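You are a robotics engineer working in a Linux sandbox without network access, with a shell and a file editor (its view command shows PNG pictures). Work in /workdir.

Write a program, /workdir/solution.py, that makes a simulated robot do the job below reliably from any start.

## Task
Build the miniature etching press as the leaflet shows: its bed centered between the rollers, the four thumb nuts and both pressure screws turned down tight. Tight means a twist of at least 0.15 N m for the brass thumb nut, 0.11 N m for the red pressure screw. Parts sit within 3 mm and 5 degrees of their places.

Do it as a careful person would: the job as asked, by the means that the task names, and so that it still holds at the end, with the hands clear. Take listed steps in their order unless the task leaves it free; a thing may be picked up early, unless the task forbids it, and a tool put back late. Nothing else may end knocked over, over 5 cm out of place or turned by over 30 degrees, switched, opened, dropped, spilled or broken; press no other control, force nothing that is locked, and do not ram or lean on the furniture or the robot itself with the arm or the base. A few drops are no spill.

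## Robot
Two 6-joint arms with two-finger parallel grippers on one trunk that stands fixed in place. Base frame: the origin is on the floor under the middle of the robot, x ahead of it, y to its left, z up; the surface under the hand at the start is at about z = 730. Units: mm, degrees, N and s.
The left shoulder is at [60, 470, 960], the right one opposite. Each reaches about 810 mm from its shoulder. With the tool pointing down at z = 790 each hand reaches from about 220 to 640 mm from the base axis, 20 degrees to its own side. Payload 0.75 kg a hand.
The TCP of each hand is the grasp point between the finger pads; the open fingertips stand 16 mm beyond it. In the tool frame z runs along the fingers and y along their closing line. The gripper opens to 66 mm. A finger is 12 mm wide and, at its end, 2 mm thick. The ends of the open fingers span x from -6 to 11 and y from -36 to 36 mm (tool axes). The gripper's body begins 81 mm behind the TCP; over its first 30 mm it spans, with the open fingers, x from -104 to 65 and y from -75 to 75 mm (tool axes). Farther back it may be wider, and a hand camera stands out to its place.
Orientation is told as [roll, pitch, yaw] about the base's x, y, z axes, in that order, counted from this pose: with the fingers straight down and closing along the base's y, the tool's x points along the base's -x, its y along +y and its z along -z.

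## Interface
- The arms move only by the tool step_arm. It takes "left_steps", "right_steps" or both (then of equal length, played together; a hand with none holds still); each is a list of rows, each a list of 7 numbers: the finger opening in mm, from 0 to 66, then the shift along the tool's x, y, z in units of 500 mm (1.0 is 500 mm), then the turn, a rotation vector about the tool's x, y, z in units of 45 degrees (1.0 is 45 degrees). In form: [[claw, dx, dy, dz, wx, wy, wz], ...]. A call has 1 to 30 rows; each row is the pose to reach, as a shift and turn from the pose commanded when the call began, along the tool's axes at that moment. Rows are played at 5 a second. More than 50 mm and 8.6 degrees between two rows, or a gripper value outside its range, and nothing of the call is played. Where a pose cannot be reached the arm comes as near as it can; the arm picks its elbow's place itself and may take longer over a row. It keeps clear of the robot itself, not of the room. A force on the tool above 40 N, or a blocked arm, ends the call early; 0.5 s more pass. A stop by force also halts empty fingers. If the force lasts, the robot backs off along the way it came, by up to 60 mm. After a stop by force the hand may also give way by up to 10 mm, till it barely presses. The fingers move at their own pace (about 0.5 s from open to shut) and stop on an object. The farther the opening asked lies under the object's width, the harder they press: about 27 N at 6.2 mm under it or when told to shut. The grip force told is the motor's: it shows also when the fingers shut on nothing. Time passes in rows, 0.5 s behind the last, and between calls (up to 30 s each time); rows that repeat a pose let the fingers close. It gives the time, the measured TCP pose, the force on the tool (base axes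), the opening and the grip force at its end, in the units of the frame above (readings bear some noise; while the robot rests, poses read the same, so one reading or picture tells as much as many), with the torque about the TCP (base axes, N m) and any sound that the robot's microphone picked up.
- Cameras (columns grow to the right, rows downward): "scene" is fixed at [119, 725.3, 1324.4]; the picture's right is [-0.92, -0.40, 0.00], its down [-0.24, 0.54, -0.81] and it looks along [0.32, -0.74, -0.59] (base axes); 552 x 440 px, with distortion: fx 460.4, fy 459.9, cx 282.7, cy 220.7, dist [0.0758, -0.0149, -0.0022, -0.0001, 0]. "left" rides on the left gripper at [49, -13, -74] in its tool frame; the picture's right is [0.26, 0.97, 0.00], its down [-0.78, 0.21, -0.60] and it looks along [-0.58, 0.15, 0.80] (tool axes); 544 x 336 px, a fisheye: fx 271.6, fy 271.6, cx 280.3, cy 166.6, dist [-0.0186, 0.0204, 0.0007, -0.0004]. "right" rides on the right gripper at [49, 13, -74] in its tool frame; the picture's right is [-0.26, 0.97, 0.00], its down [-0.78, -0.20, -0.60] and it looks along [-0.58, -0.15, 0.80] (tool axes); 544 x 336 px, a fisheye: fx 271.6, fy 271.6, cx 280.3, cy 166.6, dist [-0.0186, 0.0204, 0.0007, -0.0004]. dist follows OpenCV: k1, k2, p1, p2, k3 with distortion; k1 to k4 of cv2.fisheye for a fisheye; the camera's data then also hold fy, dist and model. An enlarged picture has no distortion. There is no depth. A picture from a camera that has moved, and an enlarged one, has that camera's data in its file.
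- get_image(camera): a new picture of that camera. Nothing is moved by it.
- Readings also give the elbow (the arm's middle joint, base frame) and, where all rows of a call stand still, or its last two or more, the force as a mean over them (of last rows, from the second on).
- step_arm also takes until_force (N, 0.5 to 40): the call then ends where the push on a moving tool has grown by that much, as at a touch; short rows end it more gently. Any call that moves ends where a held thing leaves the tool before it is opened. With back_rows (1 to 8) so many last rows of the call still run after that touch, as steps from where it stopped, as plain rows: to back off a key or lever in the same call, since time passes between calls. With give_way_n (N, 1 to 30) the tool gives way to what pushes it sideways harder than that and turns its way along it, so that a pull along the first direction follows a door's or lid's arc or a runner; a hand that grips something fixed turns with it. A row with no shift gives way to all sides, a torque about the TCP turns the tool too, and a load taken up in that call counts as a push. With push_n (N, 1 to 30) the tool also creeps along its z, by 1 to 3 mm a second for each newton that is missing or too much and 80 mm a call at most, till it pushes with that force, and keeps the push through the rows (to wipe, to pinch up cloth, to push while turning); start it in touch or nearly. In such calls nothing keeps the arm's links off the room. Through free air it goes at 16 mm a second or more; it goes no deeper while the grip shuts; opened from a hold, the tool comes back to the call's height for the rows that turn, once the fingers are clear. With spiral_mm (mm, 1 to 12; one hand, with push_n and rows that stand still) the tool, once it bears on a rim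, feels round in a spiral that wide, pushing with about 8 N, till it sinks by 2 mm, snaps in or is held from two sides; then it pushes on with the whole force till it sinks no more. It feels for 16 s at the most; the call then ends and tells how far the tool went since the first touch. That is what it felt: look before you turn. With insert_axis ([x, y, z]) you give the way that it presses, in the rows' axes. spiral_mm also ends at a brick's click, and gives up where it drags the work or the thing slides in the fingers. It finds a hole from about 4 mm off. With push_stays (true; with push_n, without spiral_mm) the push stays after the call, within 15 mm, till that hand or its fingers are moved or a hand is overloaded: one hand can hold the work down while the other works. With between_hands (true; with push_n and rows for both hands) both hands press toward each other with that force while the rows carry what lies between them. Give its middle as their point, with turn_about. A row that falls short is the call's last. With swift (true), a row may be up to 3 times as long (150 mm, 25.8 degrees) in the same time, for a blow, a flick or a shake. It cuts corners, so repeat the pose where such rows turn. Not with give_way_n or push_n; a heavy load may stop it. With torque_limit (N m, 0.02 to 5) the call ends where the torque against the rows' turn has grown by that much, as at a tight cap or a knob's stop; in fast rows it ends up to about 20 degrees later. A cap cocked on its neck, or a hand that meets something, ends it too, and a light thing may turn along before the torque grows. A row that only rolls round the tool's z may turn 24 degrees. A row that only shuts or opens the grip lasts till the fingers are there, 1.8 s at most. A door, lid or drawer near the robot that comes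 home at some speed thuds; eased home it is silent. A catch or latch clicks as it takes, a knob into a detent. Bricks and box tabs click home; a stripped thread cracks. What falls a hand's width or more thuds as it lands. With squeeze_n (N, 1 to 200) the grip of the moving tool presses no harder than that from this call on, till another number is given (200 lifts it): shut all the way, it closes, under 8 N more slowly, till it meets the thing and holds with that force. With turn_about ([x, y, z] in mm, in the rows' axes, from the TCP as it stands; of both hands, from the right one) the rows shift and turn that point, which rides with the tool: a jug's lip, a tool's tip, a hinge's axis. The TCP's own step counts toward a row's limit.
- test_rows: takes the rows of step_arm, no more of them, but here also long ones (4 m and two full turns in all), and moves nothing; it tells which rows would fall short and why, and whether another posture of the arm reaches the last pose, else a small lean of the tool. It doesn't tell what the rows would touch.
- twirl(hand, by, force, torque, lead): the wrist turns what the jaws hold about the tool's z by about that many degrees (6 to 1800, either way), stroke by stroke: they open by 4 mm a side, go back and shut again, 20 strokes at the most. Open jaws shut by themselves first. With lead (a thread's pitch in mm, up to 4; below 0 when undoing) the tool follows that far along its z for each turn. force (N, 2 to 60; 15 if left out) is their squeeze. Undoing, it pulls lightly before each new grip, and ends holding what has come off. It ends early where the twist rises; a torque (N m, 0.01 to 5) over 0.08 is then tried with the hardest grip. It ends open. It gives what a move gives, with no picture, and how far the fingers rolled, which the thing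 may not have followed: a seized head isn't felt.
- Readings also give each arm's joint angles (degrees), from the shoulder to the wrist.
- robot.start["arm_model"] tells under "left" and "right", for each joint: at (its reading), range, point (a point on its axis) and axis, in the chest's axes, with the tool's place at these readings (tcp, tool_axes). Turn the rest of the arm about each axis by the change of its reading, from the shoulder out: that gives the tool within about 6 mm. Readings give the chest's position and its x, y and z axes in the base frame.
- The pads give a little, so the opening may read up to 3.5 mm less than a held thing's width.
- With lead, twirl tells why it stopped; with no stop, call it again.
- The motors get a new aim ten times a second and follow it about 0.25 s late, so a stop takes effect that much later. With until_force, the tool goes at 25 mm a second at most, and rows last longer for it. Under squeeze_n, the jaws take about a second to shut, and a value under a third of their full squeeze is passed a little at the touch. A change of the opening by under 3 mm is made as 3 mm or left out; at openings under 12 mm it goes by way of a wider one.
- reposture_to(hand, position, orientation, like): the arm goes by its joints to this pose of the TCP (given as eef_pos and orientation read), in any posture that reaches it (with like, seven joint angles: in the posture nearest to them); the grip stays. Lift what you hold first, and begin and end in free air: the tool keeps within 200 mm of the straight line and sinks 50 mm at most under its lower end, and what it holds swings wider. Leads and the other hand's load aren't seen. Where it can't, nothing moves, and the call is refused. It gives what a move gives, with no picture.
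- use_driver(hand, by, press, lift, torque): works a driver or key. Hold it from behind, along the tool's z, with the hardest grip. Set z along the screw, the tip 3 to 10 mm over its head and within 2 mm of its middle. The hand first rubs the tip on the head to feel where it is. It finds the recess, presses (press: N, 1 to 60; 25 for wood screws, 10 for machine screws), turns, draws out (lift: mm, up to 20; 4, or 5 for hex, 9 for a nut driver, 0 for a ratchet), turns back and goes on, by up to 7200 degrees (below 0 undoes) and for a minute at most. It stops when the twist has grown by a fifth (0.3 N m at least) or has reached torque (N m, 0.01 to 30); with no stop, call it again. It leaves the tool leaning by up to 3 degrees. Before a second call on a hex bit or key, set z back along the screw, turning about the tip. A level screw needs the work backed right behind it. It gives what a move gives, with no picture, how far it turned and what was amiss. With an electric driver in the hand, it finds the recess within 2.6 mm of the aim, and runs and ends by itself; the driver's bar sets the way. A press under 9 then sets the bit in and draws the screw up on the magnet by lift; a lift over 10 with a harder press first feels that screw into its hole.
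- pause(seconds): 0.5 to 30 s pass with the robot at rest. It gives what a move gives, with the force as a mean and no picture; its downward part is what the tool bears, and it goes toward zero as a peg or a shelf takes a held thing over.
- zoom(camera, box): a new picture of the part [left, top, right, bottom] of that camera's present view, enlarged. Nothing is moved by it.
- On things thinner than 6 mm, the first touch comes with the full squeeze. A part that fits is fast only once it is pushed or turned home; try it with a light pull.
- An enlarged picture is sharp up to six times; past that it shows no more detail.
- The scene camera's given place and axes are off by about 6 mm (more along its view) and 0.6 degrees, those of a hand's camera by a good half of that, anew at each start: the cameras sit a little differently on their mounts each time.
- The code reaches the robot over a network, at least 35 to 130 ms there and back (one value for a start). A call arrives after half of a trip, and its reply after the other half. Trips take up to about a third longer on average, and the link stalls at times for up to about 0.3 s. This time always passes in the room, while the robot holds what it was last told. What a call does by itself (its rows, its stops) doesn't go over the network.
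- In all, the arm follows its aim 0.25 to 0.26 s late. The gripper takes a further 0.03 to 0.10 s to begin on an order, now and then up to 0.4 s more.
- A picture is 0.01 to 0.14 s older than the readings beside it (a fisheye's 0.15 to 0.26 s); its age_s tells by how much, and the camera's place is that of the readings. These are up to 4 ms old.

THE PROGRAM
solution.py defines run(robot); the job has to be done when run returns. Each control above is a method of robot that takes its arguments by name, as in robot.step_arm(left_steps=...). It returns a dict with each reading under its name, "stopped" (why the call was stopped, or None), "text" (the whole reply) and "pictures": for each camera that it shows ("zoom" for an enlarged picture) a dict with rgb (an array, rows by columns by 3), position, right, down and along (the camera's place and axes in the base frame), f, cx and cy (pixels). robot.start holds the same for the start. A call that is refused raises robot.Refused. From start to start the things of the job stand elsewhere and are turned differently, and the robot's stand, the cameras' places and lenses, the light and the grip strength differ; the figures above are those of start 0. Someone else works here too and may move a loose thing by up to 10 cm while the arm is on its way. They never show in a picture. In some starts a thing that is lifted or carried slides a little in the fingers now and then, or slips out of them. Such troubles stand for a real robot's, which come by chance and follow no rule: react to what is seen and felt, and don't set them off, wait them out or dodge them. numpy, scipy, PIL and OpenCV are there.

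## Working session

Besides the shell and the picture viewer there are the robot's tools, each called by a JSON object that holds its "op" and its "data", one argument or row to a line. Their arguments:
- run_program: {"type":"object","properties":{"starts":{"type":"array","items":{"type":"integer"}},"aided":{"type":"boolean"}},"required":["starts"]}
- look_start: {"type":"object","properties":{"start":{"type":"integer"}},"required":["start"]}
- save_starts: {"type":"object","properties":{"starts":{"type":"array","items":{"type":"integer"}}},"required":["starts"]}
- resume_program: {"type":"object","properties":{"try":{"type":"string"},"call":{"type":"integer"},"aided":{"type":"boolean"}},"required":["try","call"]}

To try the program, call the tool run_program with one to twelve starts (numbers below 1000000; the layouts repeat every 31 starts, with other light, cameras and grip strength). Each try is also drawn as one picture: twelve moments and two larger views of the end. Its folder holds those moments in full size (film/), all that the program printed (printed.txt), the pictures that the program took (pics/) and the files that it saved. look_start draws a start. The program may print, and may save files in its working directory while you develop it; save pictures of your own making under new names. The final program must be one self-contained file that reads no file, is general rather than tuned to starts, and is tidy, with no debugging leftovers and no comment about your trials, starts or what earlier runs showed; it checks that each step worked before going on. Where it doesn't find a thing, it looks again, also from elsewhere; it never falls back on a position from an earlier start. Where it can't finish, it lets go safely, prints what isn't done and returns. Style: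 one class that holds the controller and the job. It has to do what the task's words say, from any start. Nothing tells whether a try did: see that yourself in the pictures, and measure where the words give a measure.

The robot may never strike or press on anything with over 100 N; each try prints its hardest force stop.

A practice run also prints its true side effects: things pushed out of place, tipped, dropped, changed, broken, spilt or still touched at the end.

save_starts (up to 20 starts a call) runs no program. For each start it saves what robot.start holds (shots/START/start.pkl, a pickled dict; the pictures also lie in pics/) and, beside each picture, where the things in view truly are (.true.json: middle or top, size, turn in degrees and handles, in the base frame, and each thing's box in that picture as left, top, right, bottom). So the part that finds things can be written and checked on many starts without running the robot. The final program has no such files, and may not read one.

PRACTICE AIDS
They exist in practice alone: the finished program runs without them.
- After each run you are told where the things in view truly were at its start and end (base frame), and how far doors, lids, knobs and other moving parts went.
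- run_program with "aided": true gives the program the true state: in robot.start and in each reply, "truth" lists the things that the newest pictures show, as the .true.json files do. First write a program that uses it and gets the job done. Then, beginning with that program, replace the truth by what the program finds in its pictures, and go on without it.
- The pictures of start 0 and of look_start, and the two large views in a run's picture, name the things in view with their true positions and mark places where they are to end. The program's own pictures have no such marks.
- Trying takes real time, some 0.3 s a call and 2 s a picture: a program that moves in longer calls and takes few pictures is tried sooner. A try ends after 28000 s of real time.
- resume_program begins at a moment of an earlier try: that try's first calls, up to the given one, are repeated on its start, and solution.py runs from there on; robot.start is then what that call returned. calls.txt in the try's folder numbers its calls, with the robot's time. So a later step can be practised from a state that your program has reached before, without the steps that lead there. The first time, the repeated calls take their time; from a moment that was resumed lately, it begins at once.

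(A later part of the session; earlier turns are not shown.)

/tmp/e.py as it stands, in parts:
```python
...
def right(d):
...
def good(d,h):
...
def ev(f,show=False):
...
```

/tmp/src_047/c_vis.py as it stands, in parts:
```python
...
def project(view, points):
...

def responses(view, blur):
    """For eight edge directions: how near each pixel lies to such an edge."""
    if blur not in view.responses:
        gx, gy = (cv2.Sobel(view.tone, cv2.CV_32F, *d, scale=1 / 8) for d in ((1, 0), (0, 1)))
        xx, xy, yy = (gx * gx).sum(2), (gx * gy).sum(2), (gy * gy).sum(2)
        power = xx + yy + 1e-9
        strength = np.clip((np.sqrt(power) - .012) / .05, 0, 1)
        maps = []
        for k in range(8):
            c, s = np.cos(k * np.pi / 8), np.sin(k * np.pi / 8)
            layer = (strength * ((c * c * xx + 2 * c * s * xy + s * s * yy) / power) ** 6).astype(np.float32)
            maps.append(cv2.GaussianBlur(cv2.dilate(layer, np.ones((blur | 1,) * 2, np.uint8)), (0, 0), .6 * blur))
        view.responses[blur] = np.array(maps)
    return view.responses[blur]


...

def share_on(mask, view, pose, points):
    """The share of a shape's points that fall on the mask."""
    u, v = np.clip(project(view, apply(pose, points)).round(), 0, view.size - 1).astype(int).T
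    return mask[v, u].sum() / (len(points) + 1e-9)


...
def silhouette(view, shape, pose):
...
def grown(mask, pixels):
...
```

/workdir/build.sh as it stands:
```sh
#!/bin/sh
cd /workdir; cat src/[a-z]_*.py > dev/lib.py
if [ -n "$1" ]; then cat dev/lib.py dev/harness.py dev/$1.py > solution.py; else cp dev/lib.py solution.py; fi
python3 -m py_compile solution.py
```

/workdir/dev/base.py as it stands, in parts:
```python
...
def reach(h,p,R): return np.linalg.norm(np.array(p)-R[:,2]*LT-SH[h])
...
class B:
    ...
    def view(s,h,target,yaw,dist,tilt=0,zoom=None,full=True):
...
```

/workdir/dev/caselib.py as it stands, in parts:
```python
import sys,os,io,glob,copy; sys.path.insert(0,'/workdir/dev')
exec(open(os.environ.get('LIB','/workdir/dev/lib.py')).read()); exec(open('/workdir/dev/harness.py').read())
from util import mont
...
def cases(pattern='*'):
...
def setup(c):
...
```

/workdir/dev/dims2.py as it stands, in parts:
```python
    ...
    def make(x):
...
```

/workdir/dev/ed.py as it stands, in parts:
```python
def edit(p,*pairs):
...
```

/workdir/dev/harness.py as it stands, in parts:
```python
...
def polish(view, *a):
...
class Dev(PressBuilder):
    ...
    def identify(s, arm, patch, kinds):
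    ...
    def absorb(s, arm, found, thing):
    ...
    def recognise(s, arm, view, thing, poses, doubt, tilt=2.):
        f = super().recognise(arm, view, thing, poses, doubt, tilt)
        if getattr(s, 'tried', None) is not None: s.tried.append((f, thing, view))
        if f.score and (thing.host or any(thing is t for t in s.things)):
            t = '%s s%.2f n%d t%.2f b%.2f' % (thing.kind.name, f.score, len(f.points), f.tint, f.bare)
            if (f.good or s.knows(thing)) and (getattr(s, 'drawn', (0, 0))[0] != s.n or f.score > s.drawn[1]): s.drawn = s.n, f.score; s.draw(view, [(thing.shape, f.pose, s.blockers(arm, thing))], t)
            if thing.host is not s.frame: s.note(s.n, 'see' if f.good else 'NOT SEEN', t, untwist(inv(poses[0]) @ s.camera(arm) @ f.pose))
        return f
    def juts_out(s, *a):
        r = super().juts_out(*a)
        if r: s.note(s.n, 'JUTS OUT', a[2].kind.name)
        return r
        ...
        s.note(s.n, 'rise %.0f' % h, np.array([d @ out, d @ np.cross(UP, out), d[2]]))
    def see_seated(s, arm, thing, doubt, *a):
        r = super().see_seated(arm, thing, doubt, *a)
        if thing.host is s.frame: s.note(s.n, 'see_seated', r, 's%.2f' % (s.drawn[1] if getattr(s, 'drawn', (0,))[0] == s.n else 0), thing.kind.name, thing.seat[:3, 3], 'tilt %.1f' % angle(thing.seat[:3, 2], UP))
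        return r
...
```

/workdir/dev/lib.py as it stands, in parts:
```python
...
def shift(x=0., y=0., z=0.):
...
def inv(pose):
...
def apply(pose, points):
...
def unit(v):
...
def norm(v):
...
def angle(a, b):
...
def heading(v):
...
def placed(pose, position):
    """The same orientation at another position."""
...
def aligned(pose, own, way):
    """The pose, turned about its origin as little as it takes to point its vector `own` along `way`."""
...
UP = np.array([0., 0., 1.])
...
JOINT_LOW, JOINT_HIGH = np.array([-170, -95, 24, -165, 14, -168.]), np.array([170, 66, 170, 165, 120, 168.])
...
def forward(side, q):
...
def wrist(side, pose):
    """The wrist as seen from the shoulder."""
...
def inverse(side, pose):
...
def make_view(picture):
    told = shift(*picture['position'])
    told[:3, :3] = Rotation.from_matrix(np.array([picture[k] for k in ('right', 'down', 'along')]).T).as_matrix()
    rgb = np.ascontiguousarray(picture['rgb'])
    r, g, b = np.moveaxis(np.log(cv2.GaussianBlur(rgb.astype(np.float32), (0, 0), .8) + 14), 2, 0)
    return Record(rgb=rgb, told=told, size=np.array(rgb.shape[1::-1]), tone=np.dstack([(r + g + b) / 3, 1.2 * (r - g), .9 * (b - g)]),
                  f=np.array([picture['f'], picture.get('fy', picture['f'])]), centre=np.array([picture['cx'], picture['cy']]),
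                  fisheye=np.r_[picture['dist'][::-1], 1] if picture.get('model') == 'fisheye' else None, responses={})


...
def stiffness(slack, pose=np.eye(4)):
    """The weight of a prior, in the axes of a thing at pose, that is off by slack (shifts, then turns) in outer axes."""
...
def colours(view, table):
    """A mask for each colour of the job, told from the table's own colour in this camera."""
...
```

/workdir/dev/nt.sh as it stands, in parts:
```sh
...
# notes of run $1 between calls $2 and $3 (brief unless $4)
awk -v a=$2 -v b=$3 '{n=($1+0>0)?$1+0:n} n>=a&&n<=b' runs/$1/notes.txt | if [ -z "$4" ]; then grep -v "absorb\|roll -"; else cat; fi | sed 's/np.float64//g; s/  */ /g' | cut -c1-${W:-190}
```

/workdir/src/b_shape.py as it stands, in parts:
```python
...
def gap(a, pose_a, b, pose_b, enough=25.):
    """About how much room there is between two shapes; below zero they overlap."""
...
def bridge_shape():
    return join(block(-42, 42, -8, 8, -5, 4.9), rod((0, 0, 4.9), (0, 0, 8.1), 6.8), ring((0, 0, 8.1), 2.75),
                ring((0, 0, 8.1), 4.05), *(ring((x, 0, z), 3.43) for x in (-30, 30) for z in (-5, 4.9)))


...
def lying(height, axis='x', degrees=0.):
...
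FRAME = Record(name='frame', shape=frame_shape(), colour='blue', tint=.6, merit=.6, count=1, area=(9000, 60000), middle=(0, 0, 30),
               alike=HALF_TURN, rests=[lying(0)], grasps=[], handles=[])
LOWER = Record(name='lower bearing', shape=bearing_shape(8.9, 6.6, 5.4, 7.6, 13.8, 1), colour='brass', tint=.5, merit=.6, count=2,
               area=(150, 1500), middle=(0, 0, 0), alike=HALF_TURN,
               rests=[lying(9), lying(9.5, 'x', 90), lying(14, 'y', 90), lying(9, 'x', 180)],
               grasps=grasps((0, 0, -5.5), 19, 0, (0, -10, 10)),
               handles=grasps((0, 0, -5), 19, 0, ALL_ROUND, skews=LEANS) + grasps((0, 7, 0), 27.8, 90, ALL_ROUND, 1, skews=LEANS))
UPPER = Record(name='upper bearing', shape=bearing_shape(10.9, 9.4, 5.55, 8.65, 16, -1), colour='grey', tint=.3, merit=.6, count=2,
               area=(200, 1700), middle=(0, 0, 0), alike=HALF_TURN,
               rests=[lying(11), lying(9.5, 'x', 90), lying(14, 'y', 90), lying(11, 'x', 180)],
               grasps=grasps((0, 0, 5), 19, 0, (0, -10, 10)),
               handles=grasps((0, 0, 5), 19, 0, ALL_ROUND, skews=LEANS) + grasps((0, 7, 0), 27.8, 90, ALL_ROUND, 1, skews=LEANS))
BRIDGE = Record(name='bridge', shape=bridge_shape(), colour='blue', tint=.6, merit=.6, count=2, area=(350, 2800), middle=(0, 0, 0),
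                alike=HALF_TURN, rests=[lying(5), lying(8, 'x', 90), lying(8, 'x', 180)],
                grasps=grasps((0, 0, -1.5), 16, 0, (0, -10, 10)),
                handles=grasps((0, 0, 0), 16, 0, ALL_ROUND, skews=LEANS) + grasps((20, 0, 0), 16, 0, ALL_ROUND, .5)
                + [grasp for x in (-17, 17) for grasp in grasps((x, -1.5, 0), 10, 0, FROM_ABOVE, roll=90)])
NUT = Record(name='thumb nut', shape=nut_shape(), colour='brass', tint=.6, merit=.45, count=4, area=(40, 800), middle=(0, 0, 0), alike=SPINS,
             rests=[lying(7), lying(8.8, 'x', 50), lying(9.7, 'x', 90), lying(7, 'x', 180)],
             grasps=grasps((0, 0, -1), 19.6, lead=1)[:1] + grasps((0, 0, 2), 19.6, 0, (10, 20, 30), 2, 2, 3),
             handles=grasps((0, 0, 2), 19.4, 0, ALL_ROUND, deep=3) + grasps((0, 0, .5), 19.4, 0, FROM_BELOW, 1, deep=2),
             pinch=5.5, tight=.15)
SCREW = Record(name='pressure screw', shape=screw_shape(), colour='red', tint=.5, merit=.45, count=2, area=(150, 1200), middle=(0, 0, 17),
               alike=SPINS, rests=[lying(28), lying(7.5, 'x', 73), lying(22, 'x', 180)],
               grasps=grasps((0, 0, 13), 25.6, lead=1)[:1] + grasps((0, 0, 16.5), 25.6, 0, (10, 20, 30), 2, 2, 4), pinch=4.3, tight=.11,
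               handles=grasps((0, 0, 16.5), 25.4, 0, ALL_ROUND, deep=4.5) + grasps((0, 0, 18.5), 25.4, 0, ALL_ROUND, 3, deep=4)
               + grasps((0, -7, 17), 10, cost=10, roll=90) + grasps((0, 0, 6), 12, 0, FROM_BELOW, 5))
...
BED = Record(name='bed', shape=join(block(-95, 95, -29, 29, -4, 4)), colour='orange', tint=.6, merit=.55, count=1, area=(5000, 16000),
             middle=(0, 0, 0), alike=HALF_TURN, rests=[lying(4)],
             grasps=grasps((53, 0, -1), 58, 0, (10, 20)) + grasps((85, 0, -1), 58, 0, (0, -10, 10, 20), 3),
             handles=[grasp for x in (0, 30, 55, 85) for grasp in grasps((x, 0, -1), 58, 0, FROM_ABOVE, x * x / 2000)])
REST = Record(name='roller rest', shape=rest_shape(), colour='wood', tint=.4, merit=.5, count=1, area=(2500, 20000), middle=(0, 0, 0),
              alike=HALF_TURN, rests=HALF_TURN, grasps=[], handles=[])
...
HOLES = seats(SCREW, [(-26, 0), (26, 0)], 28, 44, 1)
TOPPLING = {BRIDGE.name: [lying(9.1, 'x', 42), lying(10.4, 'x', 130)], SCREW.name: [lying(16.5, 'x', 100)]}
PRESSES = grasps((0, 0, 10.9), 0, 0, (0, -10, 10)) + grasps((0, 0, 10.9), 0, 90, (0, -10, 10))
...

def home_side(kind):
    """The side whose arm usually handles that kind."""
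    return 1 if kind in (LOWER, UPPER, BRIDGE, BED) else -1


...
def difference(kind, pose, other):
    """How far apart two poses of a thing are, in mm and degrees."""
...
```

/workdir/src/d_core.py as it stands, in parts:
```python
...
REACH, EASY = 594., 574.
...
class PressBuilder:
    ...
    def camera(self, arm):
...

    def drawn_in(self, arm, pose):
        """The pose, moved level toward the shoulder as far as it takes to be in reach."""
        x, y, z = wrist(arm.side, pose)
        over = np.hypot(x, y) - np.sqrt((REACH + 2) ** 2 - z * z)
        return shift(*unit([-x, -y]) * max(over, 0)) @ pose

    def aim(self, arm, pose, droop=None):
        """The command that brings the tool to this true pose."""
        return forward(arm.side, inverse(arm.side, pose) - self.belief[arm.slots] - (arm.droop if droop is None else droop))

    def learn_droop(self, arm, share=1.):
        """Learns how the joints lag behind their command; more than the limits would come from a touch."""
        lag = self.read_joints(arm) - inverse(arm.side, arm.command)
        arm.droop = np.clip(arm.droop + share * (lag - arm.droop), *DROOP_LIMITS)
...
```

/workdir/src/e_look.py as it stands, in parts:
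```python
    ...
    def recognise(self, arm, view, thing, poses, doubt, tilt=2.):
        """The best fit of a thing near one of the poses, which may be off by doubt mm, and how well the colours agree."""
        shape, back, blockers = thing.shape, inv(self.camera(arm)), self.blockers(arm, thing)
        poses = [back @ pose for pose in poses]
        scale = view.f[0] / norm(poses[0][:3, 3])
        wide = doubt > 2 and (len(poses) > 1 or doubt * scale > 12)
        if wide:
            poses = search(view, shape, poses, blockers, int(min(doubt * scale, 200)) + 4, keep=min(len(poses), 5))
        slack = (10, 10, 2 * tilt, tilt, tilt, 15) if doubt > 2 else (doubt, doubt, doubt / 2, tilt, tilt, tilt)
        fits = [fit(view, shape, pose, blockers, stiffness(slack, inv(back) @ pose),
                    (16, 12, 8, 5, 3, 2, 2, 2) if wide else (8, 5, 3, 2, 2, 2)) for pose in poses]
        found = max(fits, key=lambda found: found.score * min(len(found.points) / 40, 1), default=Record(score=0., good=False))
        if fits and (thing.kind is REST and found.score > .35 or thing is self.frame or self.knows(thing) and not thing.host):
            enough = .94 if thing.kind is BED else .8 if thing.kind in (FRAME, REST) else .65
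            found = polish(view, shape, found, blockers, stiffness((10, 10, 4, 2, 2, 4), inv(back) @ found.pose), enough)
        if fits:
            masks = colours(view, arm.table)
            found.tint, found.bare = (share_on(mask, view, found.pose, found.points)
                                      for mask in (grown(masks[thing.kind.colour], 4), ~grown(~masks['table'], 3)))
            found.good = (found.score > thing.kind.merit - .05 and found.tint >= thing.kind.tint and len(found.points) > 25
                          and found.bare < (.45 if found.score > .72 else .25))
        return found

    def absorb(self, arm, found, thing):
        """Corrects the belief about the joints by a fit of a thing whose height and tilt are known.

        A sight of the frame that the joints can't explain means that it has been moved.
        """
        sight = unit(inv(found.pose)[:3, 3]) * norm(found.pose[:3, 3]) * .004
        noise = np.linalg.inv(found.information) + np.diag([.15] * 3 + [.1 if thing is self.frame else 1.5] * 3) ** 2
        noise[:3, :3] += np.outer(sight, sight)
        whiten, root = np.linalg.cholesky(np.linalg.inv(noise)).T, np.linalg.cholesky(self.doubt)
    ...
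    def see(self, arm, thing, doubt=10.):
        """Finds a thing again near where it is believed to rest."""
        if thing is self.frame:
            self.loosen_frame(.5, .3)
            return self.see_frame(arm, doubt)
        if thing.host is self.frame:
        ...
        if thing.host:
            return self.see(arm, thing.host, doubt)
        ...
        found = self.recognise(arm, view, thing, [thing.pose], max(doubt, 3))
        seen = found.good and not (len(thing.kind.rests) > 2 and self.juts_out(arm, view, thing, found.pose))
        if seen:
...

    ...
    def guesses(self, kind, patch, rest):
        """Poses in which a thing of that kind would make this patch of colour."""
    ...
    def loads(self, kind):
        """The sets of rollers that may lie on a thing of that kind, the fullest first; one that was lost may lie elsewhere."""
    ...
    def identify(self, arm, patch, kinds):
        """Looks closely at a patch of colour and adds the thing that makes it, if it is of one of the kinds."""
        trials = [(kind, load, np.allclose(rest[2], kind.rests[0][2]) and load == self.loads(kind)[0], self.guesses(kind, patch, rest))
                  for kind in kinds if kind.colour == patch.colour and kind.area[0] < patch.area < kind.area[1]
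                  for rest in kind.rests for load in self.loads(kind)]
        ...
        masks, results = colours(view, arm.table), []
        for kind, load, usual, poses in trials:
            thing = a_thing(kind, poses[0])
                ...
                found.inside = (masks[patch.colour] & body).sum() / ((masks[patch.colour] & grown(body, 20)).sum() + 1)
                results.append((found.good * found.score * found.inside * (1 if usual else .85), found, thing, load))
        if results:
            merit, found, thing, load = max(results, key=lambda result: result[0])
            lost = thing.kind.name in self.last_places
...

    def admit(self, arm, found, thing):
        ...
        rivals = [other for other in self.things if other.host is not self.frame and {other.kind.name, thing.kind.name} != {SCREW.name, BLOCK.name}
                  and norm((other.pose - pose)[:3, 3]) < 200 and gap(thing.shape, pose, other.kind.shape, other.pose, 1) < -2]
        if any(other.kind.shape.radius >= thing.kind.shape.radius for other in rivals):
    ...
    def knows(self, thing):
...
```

```bash
cd /workdir; cat > /tmp/e2.py <<'E'
__name__='x'; exec(open('/tmp/e.py').read())
for u in 1,.93,.85:
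    f=lambda h:h['score']*h['inside']*h['ex']/h['inb']*(1 if h['ri']==0 else u); ev(f,True)
f=lambda h:h['score']*h['ex']/h['inb']
for d in D:
    r=right(d); H=[h for h in d['H'] if h['ri']==r]
    if d['true']['tilt']==90 and H:
        b=max([h for h in H if h['rank']<5],key=f); b8=max(H,key=f); o=max([f(h) for h in H if angle(h['world'][:3,2],b['world'][:3,2])>40],default=0)
        if o>f(b)*.85 or d['kind']=='thumb nut': print(d['name'],d['kind'][:5],round(heading(b['world'][:2,2])),'%.2f %.2f r%d'%(f(b),o,b8['rank']),end=' | ')
print()
for k in 'thumb nut','upper bearing','lower bearing','bridge','pressure screw':
    for r in range(4):
        A=[max([h for h in d['H'] if h['ri']==r],key=f,default=None) for d in D if d['kind']==k and right(d)==r]; A=[h for h in A if h]
        if A: print(k,r,len(A),'score',np.percentile([h['score'] for h in A],[0,10,50]).round(2),'notgood',sum(not good(dict(kind=k),h) for h in A),'inside',np.percentile([h['inside'] for h in A],[0,10,50]).round(2))
E
python3 /tmp/e2.py | sed 's/np.float64//g; s/np.float32//g'
```

```text
n 510 wrong 2 pct [0.13 0.18 0.23 0.45] [('132:56', 'id', 'upper', 0, 3, (0.87)), ('132:848', 'see', 'bridg', 2, 0, (0.77))]
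n 510 wrong 2 pct [0.07 0.22 0.29 0.5 ] [('132:56', 'id', 'upper', 0, 3, (0.94)), ('132:848', 'see', 'bridg', 2, 0, (0.72)), ('132:852', 'see', 'bridg', 2, 0, (1.04))]
n 510 wrong 12 pct [-0.01  0.2   0.36  0.52] [('128:131', 'id', 'bridg', 2, 0, (1.0)), ('128:134', 'see', 'bridg', 2, 0, (0.98)), ('128:137', 'see', 'bridg', 2, 0, (0.97)), ('128:139', 'see', 'bridg', 2, 0, (0.97)), ('132:56', 'id', 'upper', 0, 3, (1.03)), ('132:363', 'see', 'lower', 3, 0, (1.03)), ('132:365', 'see', 'lower', 3, 0, (1.02)), ('132:842', 'id', 'bridg', 2, 0, (0.98)), ('132:845', 'see', 'bridg', 2, 0, (0.98)), ('132:848', 'see', 'bridg', 2, 0, (0.66)), ('132:850', 'see', 'bridg', 2, 0, (0.99)), ('132:852', 'see', 'bridg', 2, 0, (0.95)), ('145:1021', 'id', 'bridg', 2, 0, (0.96)), ('145:1024', 'see', 'bridg', 2, 0, (0.98)), ('145:1027', 'see', 'bridg', 2, 0, (0.96)), ('145:1029', 'see', 'bridg', 2, 0, (0.97))]
124:147 thumb 115 0.38 0.24 r1 | 124:151 thumb 116 0.49 0.37 r4 | 124:154 thumb 115 0.36 0.25 r1 | 124:156 thumb 116 0.35 0.24 r1 | 124:219 thumb -25 0.42 0.31 r1 | 124:222 thumb -26 0.54 0.27 r0 | 124:225 thumb -25 0.37 0.14 r0 | 124:227 thumb -25 0.35 0.17 r0 | 124:229 thumb -25 0.36 0.17 r0 | 124:1011 bridg -150 0.67 0.65 r0 | 124:1016 bridg -150 0.76 0.69 r0 | 124:1020 bridg -150 0.67 0.63 r0 | 124:1022 bridg -150 0.65 0.64 r0 | 128:168 bridg 180 0.77 0.76 r0 | 128:171 bridg 180 0.73 0.71 r0 | 128:174 bridg 180 0.63 0.62 r0 | 128:176 bridg 180 0.64 0.62 r0 | 128:221 thumb -148 0.50 0.36 r0 | 128:224 thumb -148 0.44 0.31 r0 | 128:227 thumb -147 0.36 0.25 r0 | 128:229 thumb -147 0.35 0.24 r0 | 128:301 thumb 50 0.45 0.29 r0 | 128:304 thumb 50 0.57 0.25 r2 | 128:307 thumb 51 0.45 0.17 r2 | 128:404 thumb 179 0.47 0.22 r1 | 128:407 thumb 180 0.45 0.30 r0 | 128:410 thumb 179 0.35 0.24 r0 | 128:412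 thumb 179 0.36 0.25 r0 | 132:138 bridg -149 0.82 0.78 r0 | 132:141 bridg -149 0.73 0.69 r0 | 132:144 bridg -149 0.66 0.63 r0 | 132:146 bridg -149 0.65 0.64 r0 | 132:233 thumb 112 0.42 0.31 r1 | 132:237 thumb 112 0.51 0.37 r2 | 132:240 thumb 111 0.37 0.25 r1 | 132:242 thumb 111 0.38 0.26 r0 | 132:288 thumb -85 0.39 0.32 r1 | 132:291 thumb -86 0.51 0.25 r0 | 132:294 thumb -86 0.43 0.16 r0 | 132:296 thumb -86 0.43 0.15 r0 | 132:574 upper 150 0.54 0.47 r0 | 132:799 bridg 122 0.75 0.74 r0 | 132:802 bridg 122 0.82 0.77 r0 | 132:807 bridg 122 0.82 0.71 r0 | 132:874 bridg -58 0.80 0.79 r1 | 132:877 bridg -59 0.79 0.77 r1 | 145:173 bridg -55 0.82 0.80 r2 | 145:237 thumb 163 0.41 0.28 r0 | 145:241 thumb 163 0.44 0.33 r0 | 145:277 thumb -179 0.43 0.25 r0 | 145:280 thumb -179 0.43 0.23 r0 | 145:287 thumb -179 0.45 0.23 r0 | 145:290 thumb -179 0.42 0.32 r0 | 145:304 thumb -179 0.46 0.21 r0 | 145:307 thumb -179 0.42 0.31 r1 | 145:314 thumb -179 0.47 0.22 r0 | 145:317 thumb -179 0.41 0.30 r1 | 145:324 thumb -179 0.47 0.21 r0 | 145:327 thumb -179 0.42 0.30 r0 | 145:342 thumb -179 0.47 0.21 r0 | 145:345 thumb -179 0.41 0.31 r3 | 145:402 thumb -179 0.56 0.32 r2 | 145:433 thumb -179 0.41 0.31 r0 | 145:440 thumb -179 0.46 0.21 r0 | 145:443 thumb -179 0.41 0.30 r1 | 145:457 thumb -179 0.46 0.22 r0 | 145:460 thumb -179 0.40 0.31 r1 | 145:566 thumb -180 0.46 0.25 r1 | 
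thumb nut 0 93 score [0.53 0.69 0.74] notgood 0 inside [0.95 0.97 0.98]
thumb nut 1 17 score [0.71 0.72 0.74] notgood 0 inside [0.95 0.96 0.98]
thumb nut 2 49 score [0.69 0.71 0.8 ] notgood 0 inside [0.87 0.92 0.95]
thumb nut 3 7 score [0.45 0.62 0.75] notgood 0 inside [0.84 0.9  0.98]
upper bearing 0 41 score [0.65 0.78 0.84] notgood 0 inside [0.85 0.98 0.99]
upper bearing 1 38 score [0.77 0.78 0.83] notgood 0 inside [0.87 0.94 1.  ]
upper bearing 2 10 score [0.73 0.74 0.77] notgood 0 inside [0.92 0.92 1.  ]
upper bearing 3 6 score [0.74 0.74 0.77] notgood 0 inside [0.97 0.98 1.  ]
lower bearing 0 39 score [0.7  0.77 0.83] notgood 0 inside [0.96 0.98 0.99]
lower bearing 1 17 score [0.71 0.75 0.81] notgood 0 inside [0.96 0.98 0.99]
lower bearing 2 16 score [0.77 0.78 0.81] notgood 0 inside [0.97 0.98 0.99]
lower bearing 3 8 score [0.66 0.76 0.82] notgood 0 inside [0.96 0.98 0.98]
bridge 0 69 score [0.59 0.81 0.89] notgood 0 inside [0.95 0.97 0.99]
bridge 1 25 score [0.82 0.83 0.87] notgood 0 inside [0.93 0.94 0.98]
bridge 2 14 score [0.7  0.85 0.94] notgood 0 inside [0.96 0.97 0.99]
pressure screw 0 29 score [0.56 0.59 0.65] notgood 0 inside [0.97 0.97 0.99]
pressure screw 1 32 score [0.46 0.54 0.64] notgood 0 inside [0.89 0.93 0.98]
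```

```bash
cd /workdir; python3 - <<'E'
exec(open('dev/ed.py').read())
edit('src/c_vis.py',
(("def responses(view, blur):","        maps = []\n"),'''def slopes(view):
    """The products of the colours' gradients at each pixel, and how clear an edge they make."""
    gx, gy = (cv2.Sobel(view.tone, cv2.CV_32F, *d, scale=1 / 8) for d in ((1, 0), (0, 1)))
    xx, xy, yy = (gx * gx).sum(2), (gx * gy).sum(2), (gy * gy).sum(2)
    return xx, xy, yy, np.clip((np.sqrt(xx + yy) - .012) / .05, 0, 1)


def responses(view, blur):
    """For eight edge directions: how near each pixel lies to such an edge."""
    if blur not in view.responses:
        xx, xy, yy, strength = slopes(view)
'''),
("/ power) ** 6)","/ (xx + yy + 1e-9)) ** 6)"),
('''def share_on(mask, view, pose, points):
    """The share of a shape's points that fall on the mask."""
    u, v = np.clip(project(view, apply(pose, points)).round(), 0, view.size - 1).astype(int).T
    return mask[v, u].sum() / (len(points) + 1e-9)
''','''def pixels_of(view, pose, points):
    u, v = np.clip(project(view, apply(pose, points)).round(), 0, view.size - 1).astype(int).T
    return v, u


def share_on(mask, view, pose, points):
    """The share of a shape's points that fall on the mask."""
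    return mask[pixels_of(view, pose, points)].sum() / (len(points) + 1e-9)


def explained(view, shape, found):
    """The share of the picture's edges within a fit's outline that the fit accounts for."""
    strength, dots = slopes(view)[3], np.zeros(view.size[::-1], bool)
    dots[pixels_of(view, found.pose, found.points)] = True
    return strength[grown(dots, 4)].sum() / (strength[grown(silhouette(view, shape, found.pose), 4)].sum() + 1)
'''))
E
sed -n '/^def slopes/,/^def search/p' src/c_vis.py; cat dev/ed.py
```

```text
def slopes(view):
    """The products of the colours' gradients at each pixel, and how clear an edge they make."""
    gx, gy = (cv2.Sobel(view.tone, cv2.CV_32F, *d, scale=1 / 8) for d in ((1, 0), (0, 1)))
    xx, xy, yy = (gx * gx).sum(2), (gx * gy).sum(2), (gy * gy).sum(2)
    return xx, xy, yy, np.clip((np.sqrt(xx + yy) - .012) / .05, 0, 1)


def responses(view, blur):
    """For eight edge directions: how near each pixel lies to such an edge."""
    if blur not in view.responses:
        xx, xy, yy, strength = slopes(view)
        maps = []
        for k in range(8):
            c, s = np.cos(k * np.pi / 8), np.sin(k * np.pi / 8)
            layer = (strength * ((c * c * xx + 2 * c * s * xy + s * s * yy) / (xx + yy + 1e-9)) ** 6).astype(np.float32)
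            maps.append(cv2.GaussianBlur(cv2.dilate(layer, np.ones((blur | 1,) * 2, np.uint8)), (0, 0), .6 * blur))
        view.responses[blur] = np.array(maps)
    return view.responses[blur]


def search(view, shape, poses, blockers, radius, blur=5, keep=3):
def edit(p,*pairs):
    p='/workdir/'+p; s=open(p).read()
    for a,b in pairs:
        if isinstance(a,tuple):
            i=s.index(a[0]); j=s.index(a[1],i) if a[1] else len(s); s=s[:i]+b+s[j:]
        else:
            assert a in s,(p,a); s=s.replace(a,b)
    open(p,'w').write(s)
```

```bash
cd /workdir; python3 - <<'E'
exec(open('dev/ed.py').read())
edit('src/e_look.py',
(("        found = max(fits, key=lambda found: found.score * min(len(found.points) / 40, 1), default","    def absorb(self"),
'''        if not fits:
            return Record(score=0., good=False)
        for found in fits:
            found.explains = explained(view, shape, found) if can_tumble(thing.kind) else 1.
        found = max(fits, key=lambda found: found.score * found.explains * min(len(found.points) / 40, 1))
        if thing.kind is REST and found.score > .35 or thing is self.frame or again:
            enough = .94 if thing.kind is BED else .8 if thing.kind in (FRAME, REST) else .65
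            stiff = stiffness((10, 10, 4, 2, 2, 4), inv(back) @ found.pose)
            vars(found).update(vars(polish(view, shape, found, blockers, stiff, enough)))
        masks = colours(view, arm.table)
        found.tint, found.bare = (share_on(mask, view, found.pose, found.points)
                                  for mask in (grown(masks[thing.kind.colour], 4), ~grown(~masks['table'], 3)))
        found.good = (found.score > thing.kind.merit - .05 and found.tint >= thing.kind.tint and len(found.points) > 25
                      and found.bare < (.45 if found.score > .72 else .25))
        return found

'''),
("        poses = [back @ pose for pose in poses]\n","        poses, again = [back @ pose for pose in poses], self.knows(thing) and not thing.host and poses[0] is thing.pose\n"),
("not (len(thing.kind.rests) > 2 and self.juts_out(arm, view, thing, found.pose))","not (doubt > 3 and can_tumble(thing.kind) and self.lies_otherwise(arm, view, thing, found))"),
(("    def juts_out(","    def see_seated("),'''    def lies_otherwise(self, arm, view, thing, found):
        """Whether another way of lying fits the picture clearly better, as it does when the thing has tipped over."""
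        spot = apply(self.camera(arm) @ found.pose, thing.kind.middle)
        patch = Record(spot=spot, ray=spot - self.camera(arm)[:3, 3])
        others = (self.recognise(arm, view, thing, self.guesses(thing.kind, patch, rest), 9) for rest in thing.kind.rests)
        return any(other.good and other.score * other.explains > 1.12 * found.score * found.explains
                   and difference(thing.kind, other.pose, found.pose)[1] > 25 for other in others)

'''),
("""        trials = [(kind, load, np.allclose(rest[2], kind.rests[0][2]) and load == self.loads(kind)[0], self.guesses(kind, patch, rest))
""","""        trials = [(kind, load, self.guesses(kind, patch, rest))
"""),
("for kind, load, usual, poses in trials:","for kind, load, poses in trials:"),
("(1 if usual else .85), found","(1 if load == self.loads(kind)[0] else .85), found"),
("key=lambda result: result[0])","key=lambda result: result[0] * result[1].explains)"),
("""                  and norm((other.pose - pose)[:3, 3]) < 200 and gap(thing.shape""","""                  and (found.score < .75 or other.kind.colour == thing.kind.colour)
                  and norm((other.pose - pose)[:3, 3]) < 200 and gap(thing.shape"""),
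)
edit('src/b_shape.py',("def home_side(","""def can_tumble(kind):
    return len(kind.rests) > 2


def home_side("""))
edit('src/d_core.py',(("    def drawn_in(","    def aim("),'''    def drawn_in(self, arm, pose):
        """The pose, righted and moved level toward the shoulder as far as it takes to be in reach."""
        for _ in range(4):
            joints = inverse(arm.side, pose)
            bent = joints[4] - self.belief[arm.slots][4] - JOINT_HIGH[4] - 1
            if bent > 0:
                pose = placed(forward(arm.side, joints - bent * np.eye(6)[4]), pose[:3, 3])
            x, y, z = wrist(arm.side, pose)
            over = np.hypot(x, y) - np.sqrt((REACH + 2) ** 2 - z * z)
            pose = shift(*unit([-x, -y]) * max(over, 0)) @ pose
        return pose

'''))
edit('dev/harness.py',("def juts_out(s, *a):\n        r = super().juts_out(*a)","def lies_otherwise(s, *a):\n        s.quiet = True; r = super().lies_otherwise(*a); s.quiet = False"),("'JUTS OUT'","'LIES OTHERWISE'"),
("        if getattr(s, 'tried', None) is not None: s.tried","        if getattr(s, 'quiet', 0): return f\n        if getattr(s, 'tried', None) is not None: s.tried"))
E
./build.sh; cat > /tmp/h2.py <<'E'
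exec(open('/workdir/dev/caselib.py').read())
W={'upper':UPPER,'lower':LOWER,'nut':NUT,'bridge':BRIDGE,'pressure':SCREW}
from collections import Counter; N=Counter()
for c in cases(sys.argv[1]):
    s,x=setup(c); t0=time.time()
    kind=x.true and next((k for w,k in W.items() if w in x.true['name']),None)
    if x.what=='id':
        old=list(s.things); s.identify(x.arm,x.patch,x.kinds); new=[t for t in s.things if all(t is not o for o in old)]
        r='none' if not new else new[0].kind.name+' no truth' if not kind else 'ok' if new[0].kind is kind and abs(angle(new[0].pose[:3,2],UP)-x.true['tilt'])<10 else 'WRONG %s %.0f'%(new[0].kind.name,angle(new[0].pose[:3,2],UP))
        if r=='none' and kind and x.patch.colour==kind.colour and any(k is kind for k in x.kinds): r='MISSED'
    elif x.doubt>3:
        same=x.true and abs(angle(x.thing.pose[:3,2],UP)-x.true['tilt'])<10; seen=s.see(x.arm,x.thing,x.doubt)
        r=('seen?' if seen else 'NOTSEEN?') if not x.true else 'seen' if same and seen else 'NOTSEEN' if same else 'FOOLED' if seen else 'caught'
    else: continue
    N[r]+=1; N['t'+x.what]+=time.time()-t0
    if r[0].isupper(): print(c['name'],r,x.true and (x.true['name'],x.true['tilt']))
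print(N)
E
export OMP_NUM_THREADS=1 OPENBLAS_NUM_THREADS=1; time (for s in 124 128 132 145; do echo 051_start$s; done | xargs -P2 -I{} python3 /tmp/h2.py {})
```

```text
128:75 WRONG screw block 0 ('red pressure screw', 0)
128:224 NOTSEEN ('brass thumb nut', 90)
128:407 NOTSEEN ('brass thumb nut', 90)
128:430 NOTSEEN? None
Counter({'tid': 53.10490965843201, 'tsee': 43.14972233772278, 'seen?': 22, 'ok': 19, 'seen': 14, 'none': 10, 'upper bearing no truth': 7, 'pressure screw no truth': 4, 'NOTSEEN': 2, 'caught': 2, 'lower bearing no truth': 2, 'bridge no truth': 2, 'bed no truth': 1, 'roller rest no truth': 1, 'WRONG screw block 0': 1, 'NOTSEEN?': 1, 'thumb nut no truth': 1})
124:56 MISSED ('brass thumb nut', 0)
124:151 NOTSEEN ('brass thumb nut', 90)
Counter({'tid': 80.43540859222412, 'ok': 51, 'tsee': 41.62053990364075, 'seen': 37, 'none': 29, 'bed no truth': 1, 'MISSED': 1, 'roller rest no truth': 1, 'screw block no truth': 1, 'NOTSEEN': 1, 'caught': 1, 'bridge no truth': 1, 'seen?': 1})
132:56 WRONG upper bearing 180 ('black upper bearing', 0)
132:58 MISSED ('brass thumb nut', 0)
132:62 MISSED ('brass lower bearing', 0)
132:69 WRONG thumb nut 50 ('brass thumb nut', 0)
132:237 NOTSEEN ('brass thumb nut', 90)
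132:838 MISSED ('press bridge', 180)
Counter({'tid': 43.93610739707947, 'tsee': 43.48456525802612, 'seen': 37, 'ok': 26, 'none': 9, 'MISSED': 3, 'pressure screw no truth': 2, 'caught': 2, 'seen?': 2, 'bed no truth': 1, 'WRONG upper bearing 180': 1, 'roller rest no truth': 1, 'WRONG thumb nut 50': 1, 'screw block no truth': 1, 'NOTSEEN': 1, 'lower bearing no truth': 1, 'bridge no truth': 1})
145:48 MISSED ('brass thumb nut', 0)
145:57 WRONG thumb nut 50 ('brass thumb nut', 0)
145:280 NOTSEEN ('brass thumb nut', 90)
145:290 NOTSEEN ('brass thumb nut', 90)
145:307 NOTSEEN ('brass thumb nut', 90)
145:317 NOTSEEN ('brass thumb nut', 90)
145:327 NOTSEEN ('brass thumb nut', 90)
145:345 NOTSEEN ('brass thumb nut', 90)
145:433 NOTSEEN ('brass thumb nut', 90)
145:443 NOTSEEN ('brass thumb nut', 90)
145:460 NOTSEEN ('brass thumb nut', 90)
Counter({'tsee': 58.33649730682373, 'tid': 58.08907866477966, 'seen': 42, 'ok': 40, 'none': 10, 'NOTSEEN': 9, 'seen?': 4, 'bridge no truth': 2, 'bed no truth': 1, 'MISSED': 1, 'WRONG thumb nut 50': 1, 'roller rest no truth': 1, 'screw block no truth': 1, 'caught': 1, 'lower bearing no truth': 1, 'upper bearing no truth': 1})
real	4m3.358s
user	7m7.186s
sys	0m0.961s
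```

```bash
cd /workdir; C=4 S=.5 python3 dev/pp.py 051_start132:56,69,58,62,838,848 051_start145:57,48 051_start124:56
```

```text
(no output)
```

View /workdir/pics/a.png

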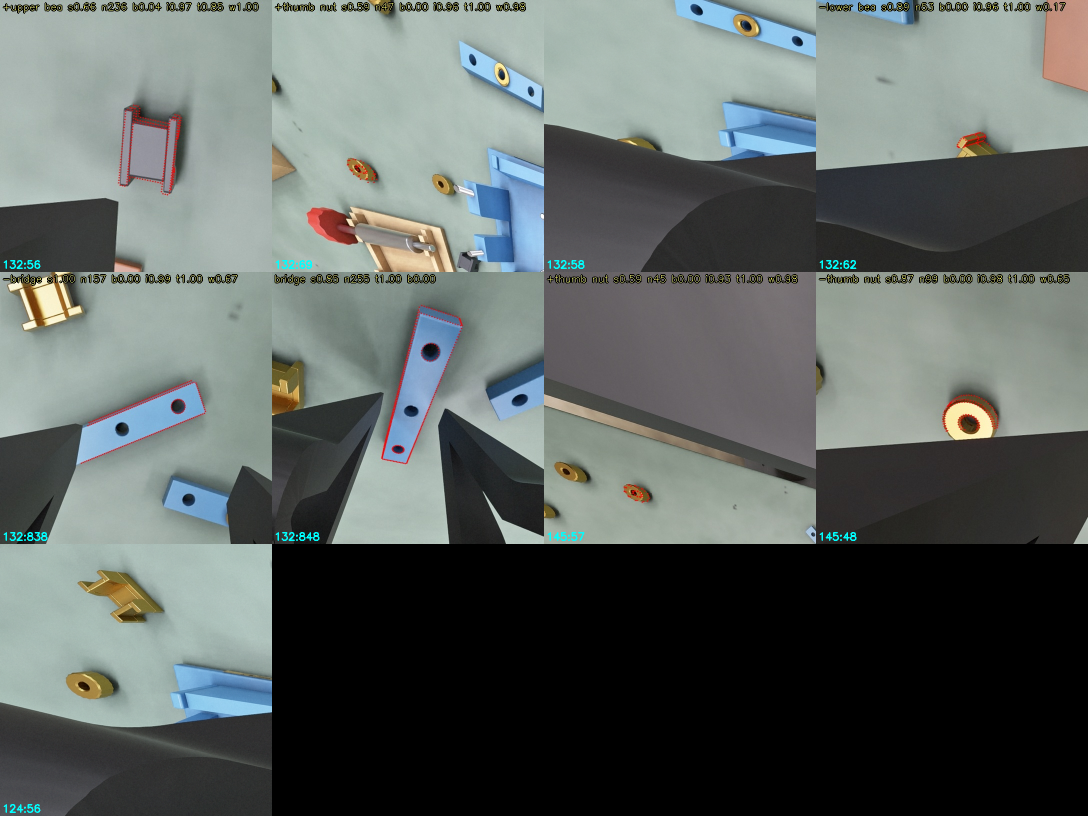

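```bash
cd /workdir; python3 - <<'E'
exec(open('dev/ed.py').read())
edit('src/b_shape.py',("for x in (-30, 30) for z in (-5, 4.9)","for x in (-30, 0, 30) for z in (-5, 4.9)"))
edit('src/e_look.py',
("""        trials = [(kind, load, self.guesses(kind, patch, rest))
""","""        trials = [(kind, load, np.allclose(rest[2], kind.rests[0][2]) and load == self.loads(kind)[0], self.guesses(kind, patch, rest))
"""),
("for kind, load, poses in trials:","for kind, load, usual, poses in trials:"),
("                results.append((found.good * found.score * found.inside * (1 if load == self.loads(kind)[0] else .85), found",
"""                likely = usual or can_tumble(kind) and kind.name in self.last_places
                clear = found.good and (usual or len(found.points) > 70)
                results.append((clear * found.score * found.inside * (1 if likely else .85), found"""),
)
E
./build.sh; export OMP_NUM_THREADS=1 OPENBLAS_NUM_THREADS=1; time (for s in 132 145; do echo 051_start$s; done | xargs -P2 -I{} python3 /tmp/h2.py {} | grep -v "NOTSEEN ('brass thumb nut', 90")
```

```text
132:58 MISSED ('brass thumb nut', 0)
132:62 MISSED ('brass lower bearing', 0)
132:69 MISSED ('brass thumb nut', 0)
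132:838 MISSED ('press bridge', 180)
Counter({'tid': 43.46429777145386, 'tsee': 42.36462116241455, 'seen': 37, 'ok': 27, 'none': 9, 'MISSED': 4, 'pressure screw no truth': 2, 'caught': 2, 'seen?': 2, 'bed no truth': 1, 'roller rest no truth': 1, 'screw block no truth': 1, 'NOTSEEN': 1, 'lower bearing no truth': 1, 'bridge no truth': 1})
145:48 MISSED ('brass thumb nut', 0)
145:57 MISSED ('brass thumb nut', 0)
Counter({'tid': 56.88566851615906, 'tsee': 56.291346073150635, 'seen': 42, 'ok': 40, 'none': 10, 'NOTSEEN': 9, 'seen?': 4, 'MISSED': 2, 'bridge no truth': 2, 'bed no truth': 1, 'roller rest no truth': 1, 'screw block no truth': 1, 'caught': 1, 'lower bearing no truth': 1, 'upper bearing no truth': 1})
real	1m55.575s
user	3m21.789s
sys	0m0.448s
```

```bash
cd /workdir; python3 - <<'E'
exec(open('dev/ed.py').read())
edit('src/b_shape.py',("lying(10.4, 'x', 130)","lying(10.4, 'x', 128)"))
E
./build.sh full; cat dev/full.py; cd dev; export OMP_NUM_THREADS=1 OPENBLAS_NUM_THREADS=1; (timeout 500 python3 offmc.py plain 0 12 > /tmp/a.txt 2>&1 &  timeout 500 python3 offmc.py plain 12 24 > /tmp/b.txt 2>&1; wait); cat /tmp/a.txt /tmp/b.txt | cut -c1-200 | tail -30; df -h /workdir | tail -1
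```

```text
def run(robot):
    s=Dev(robot)
    try: s.build()
    finally: s.save()
0 L0 9s [325. -16.   2.] r:lower(387,-50)c0.0 t0 A(400,-340,739 t0) FRAME l->[326.  30.] FRAME l->[329. -15.] r:lower(400,-340)c0.0 t0 r497 t0 l:lower(623,229)c1.9 t10 A(400,280,739 t0) l:lower(400,28
1 L1 7s [329. -16.   4.] r:thumb(388,-21)c0.0 t0 A(420,-360,737 t0) FRAME l->[326.  30.] FRAME l->[325. -16.] l:lower(387,208)c1.5 t10 r583 t10 l:lower(529,379)c0.0 t0 r524 t0 r:handw(580,-168)c0.5 t1
2 L2 8s [298. -14.   5.] r:bridg(310,-46)c0.0 t0 A(420,-460,735 t0) FRAME r->[312. -70.] FRAME r->[298. -68.] FRAME r->[297. -13.] l:lower(308,102)c0.8 t10 r572 t10 l:lower(427,202)c0.1 t0 r507 t0 r:h
3 L3 8s [342. -16.   0.] FRAME r->[ 326. -120.] l:upper(363,18)c0.1 t0 A(420,260,741 t0) FRAME r->[322. -17.] l:lower(425,84)c1.5 t10 r587 t10 l:lower(339,243)c0.0 t0 r532 t0 r:handw(586,-318)c0.1 t0 
4 L4 15s [303. -12.   1.] FRAME l->[312.  30.] FRAME l->[298.  30.] r:thumb(227,-67)c0.2 t0 A(380,-280,737 t0) FRAME l->[298. -13.] l:lower(563,248)c0.8 t10 r566 t10 l:lower(368,325)c0.0 t0 r508 t0 r:
5 L5 13s [299. -10.   4.] FRAME l->[312.  80.] FRAME l->[298.  78.] r:thumb(283,-79)c0.0 t0 A(360,-220,737 t0) r:thumb(363,-53)c0.1 t0 A(500,-320,737 t0) FRAME l->[301. -14.] l:lower(320,248)c0.7 t0 r
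6 L6 10s [339. -13.   5.] r:thumb(315,-29)c0.0 t0 A(400,-220,737 t0) FRAME l->[326.  30.] FRAME l->[328. -14.] l:lower(341,293)c1.5 t10 r584 t10 l:lower(643,247)c2.3 t20 A(420,420,739 t0) l:lower(420,
7 L7 10s [326. -16.   1.] FRAME r->[326. -20.] l:lower(426,87)c1.2 t10 r581 t10 l:lower(595,275)c0.5 t10 r505 t10 r:handw(572,-215)c0.2 t10 r526 t0 l:bed(525,167)c0.5 t10 r520 t10 r:plain(640,-215)c1.
8 L8 10s [308. -12.   4.] l:bridg(318,46)c0.0 t0 A(460,460,735 t0) l:lower(324,129)c0.2 t0 A(520,400,739 t0) FRAME l->[312.  80.] FRAME l->[298.  83.] r:thumb(301,-67)c0.0 t0 A(360,-300,737 t0) FRAME 
9 L9 10s [326. -17.   5.] l:bridg(354,102)c0.0 t0 A(400,400,735 t0) r:lower(482,-65)c0.4 t10 A(400,-360,739 t0) FRAME l->[326.  30.] r:thumb(320,-57)c0.0 t0 A(420,-220,737 t0) FRAME l->[327. -13.] r:l
10 L10 9s [298. -14.   2.] l:bridg(328,42)c0.0 t0 A(420,220,735 t0) r:lower(309,-88)c0.1 t0 A(520,-460,739 t0) FRAME r->[312. -70.] FRAME r->[298. -67.] FRAME r->[297. -14.] r:lower(520,-460)c0.0 t0 r
11 L11 12s [327. -20.   3.] r:upper(349,-10)c0.0 t0 A(400,-240,741 t0) r:upper(381,-66)c0.2 t0 A(400,-380,741 t0) FRAME r->[326. -20.] l:lower(519,220)c1.4 t10 r587 t10 l:lower(603,187)c1.9 t10 A(460,
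12 L12 11s [286. -24.   4.] r:thumb(219,-87)c0.7 t10 A(360,-320,737 t0) l:lower(238,-39)c1.4 t10 A(500,340,739 t0) FRAME r->[312. -20.] FRAME r->[284. -24.] l:lower(271,84)c1.0 t10 r576 t10 l:lower(50
13 L13 14s [285. -19.   2.] r:thumb(224,-71)c0.8 t10 A(300,-220,737 t0) l:bridg(270,90)c0.0 t0 A(480,300,735 t0) FRAME r->[312. -20.] FRAME r->[284. -20.] l:lower(374,266)c0.7 t10 r569 t10 l:lower(546
14 L14 19s [287.  -1.   4.] r:upper(234,18)c1.5 t10 A(380,-280,741 t0) FRAME l->[312.  80.] FRAME l->[284.  82.] r:thumb(272,-37)c0.1 t0 A(300,-240,737 t0) r:thumb(222,-96)c1.3 t10 A(440,-340,737 t0) 
15 L15 11s [307. -16.   5.] l:upper(295,69)c0.0 t0 A(520,440,741 t0) r:thumb(263,4)c0.0 t0 A(420,-260,737 t0) FRAME l->[312.  80.] FRAME l->[298.  82.] FRAME l->[300. -15.] l:lower(414,399)c1.1 t0 r59
16 L16 11s [327. -21.  -1.] r:thumb(318,-47)c0.0 t0 A(400,-280,737 t0) r:lower(361,-58)c0.0 t0 A(400,-360,739 t0) FRAME r->[326. -20.] r:lower(400,-360)c0.0 t0 r493 t0 l:lower(442,264)c0.0 t0 r529 t0 
17 L17 8s [305. -17.   3.] l:upper(332,78)c0.0 t0 A(520,420,741 t0) FRAME l->[312.  30.] FRAME l->[298.  28.] r:thumb(289,-74)c0.0 t0 A(360,-320,737 t0) FRAME l->[298. -13.] l:lower(391,267)c1.0 t10 r
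18 L18 12s [295.   2.  10.] l:upper(275,174)c0.0 t0 A(520,460,741 t0) FRAME l->[312.  80.] FRAME l->[284.  82.] r:thumb(306,-47)c0.0 t0 A(380,-280,737 t0) r:thumb(215,-85)c0.5 t0 A(320,-260,737 t0) FR
19 L19 9s [332. -15.   5.] l:bridg(354,158)c0.1 t0 A(440,460,735 t0) r:thumb(351,88)c2.4 t20 A(400,-320,737 t0) FRAME l->[326.  80.] r:thumb(436,-18)c1.3 t10 A(400,-260,737 t0) FRAME l->[327. -14.] l:
20 L20 11s [300. -17.   0.] FRAME l->[312.  80.] FRAME l->[298.  77.] r:thumb(311,-92)c0.0 t0 A(460,-240,737 t0) r:thumb(375,-17)c0.0 t0 A(400,-280,737 t0) FRAME l->[300. -15.] l:lower(574,241)c0.9 t1
21 L21 19s [294. -17.   8.] FRAME l->[312.  80.] FRAME l->[298.  77.] r:lower(415,-54)c0.0 t0 A(360,-300,739 t0) r:thumb(249,-90)c0.2 t0 A(320,-220,737 t0) r:thumb(255,-25)c1.3 t0 A(400,-360,737 t0) F
22 L22 16s [282.  39.   8.] r:thumb(234,71)c0.5 t0 A(420,-280,737 t0) r:thumb(221,-41)c0.2 t0 A(300,-180,737 t0) FRAME l->[312.  80.] FRAME l->[270.  84.] l:bed(401,193)c0.0 t0 A(440,220,734 t0) FRAME
23 L23 10s [301. -12.   3.] FRAME l->[312. 130.] FRAME l->[298. 132.] r:thumb(383,-19)c0.0 t0 A(380,-180,737 t0) r:thumb(320,-2)c0.0 t0 A(400,-260,737 t0) r:thumb(343,-63)c0.5 t0 A(340,-240,737 t0) r:
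/dev/vda        252G   15G   67G  19% /
```

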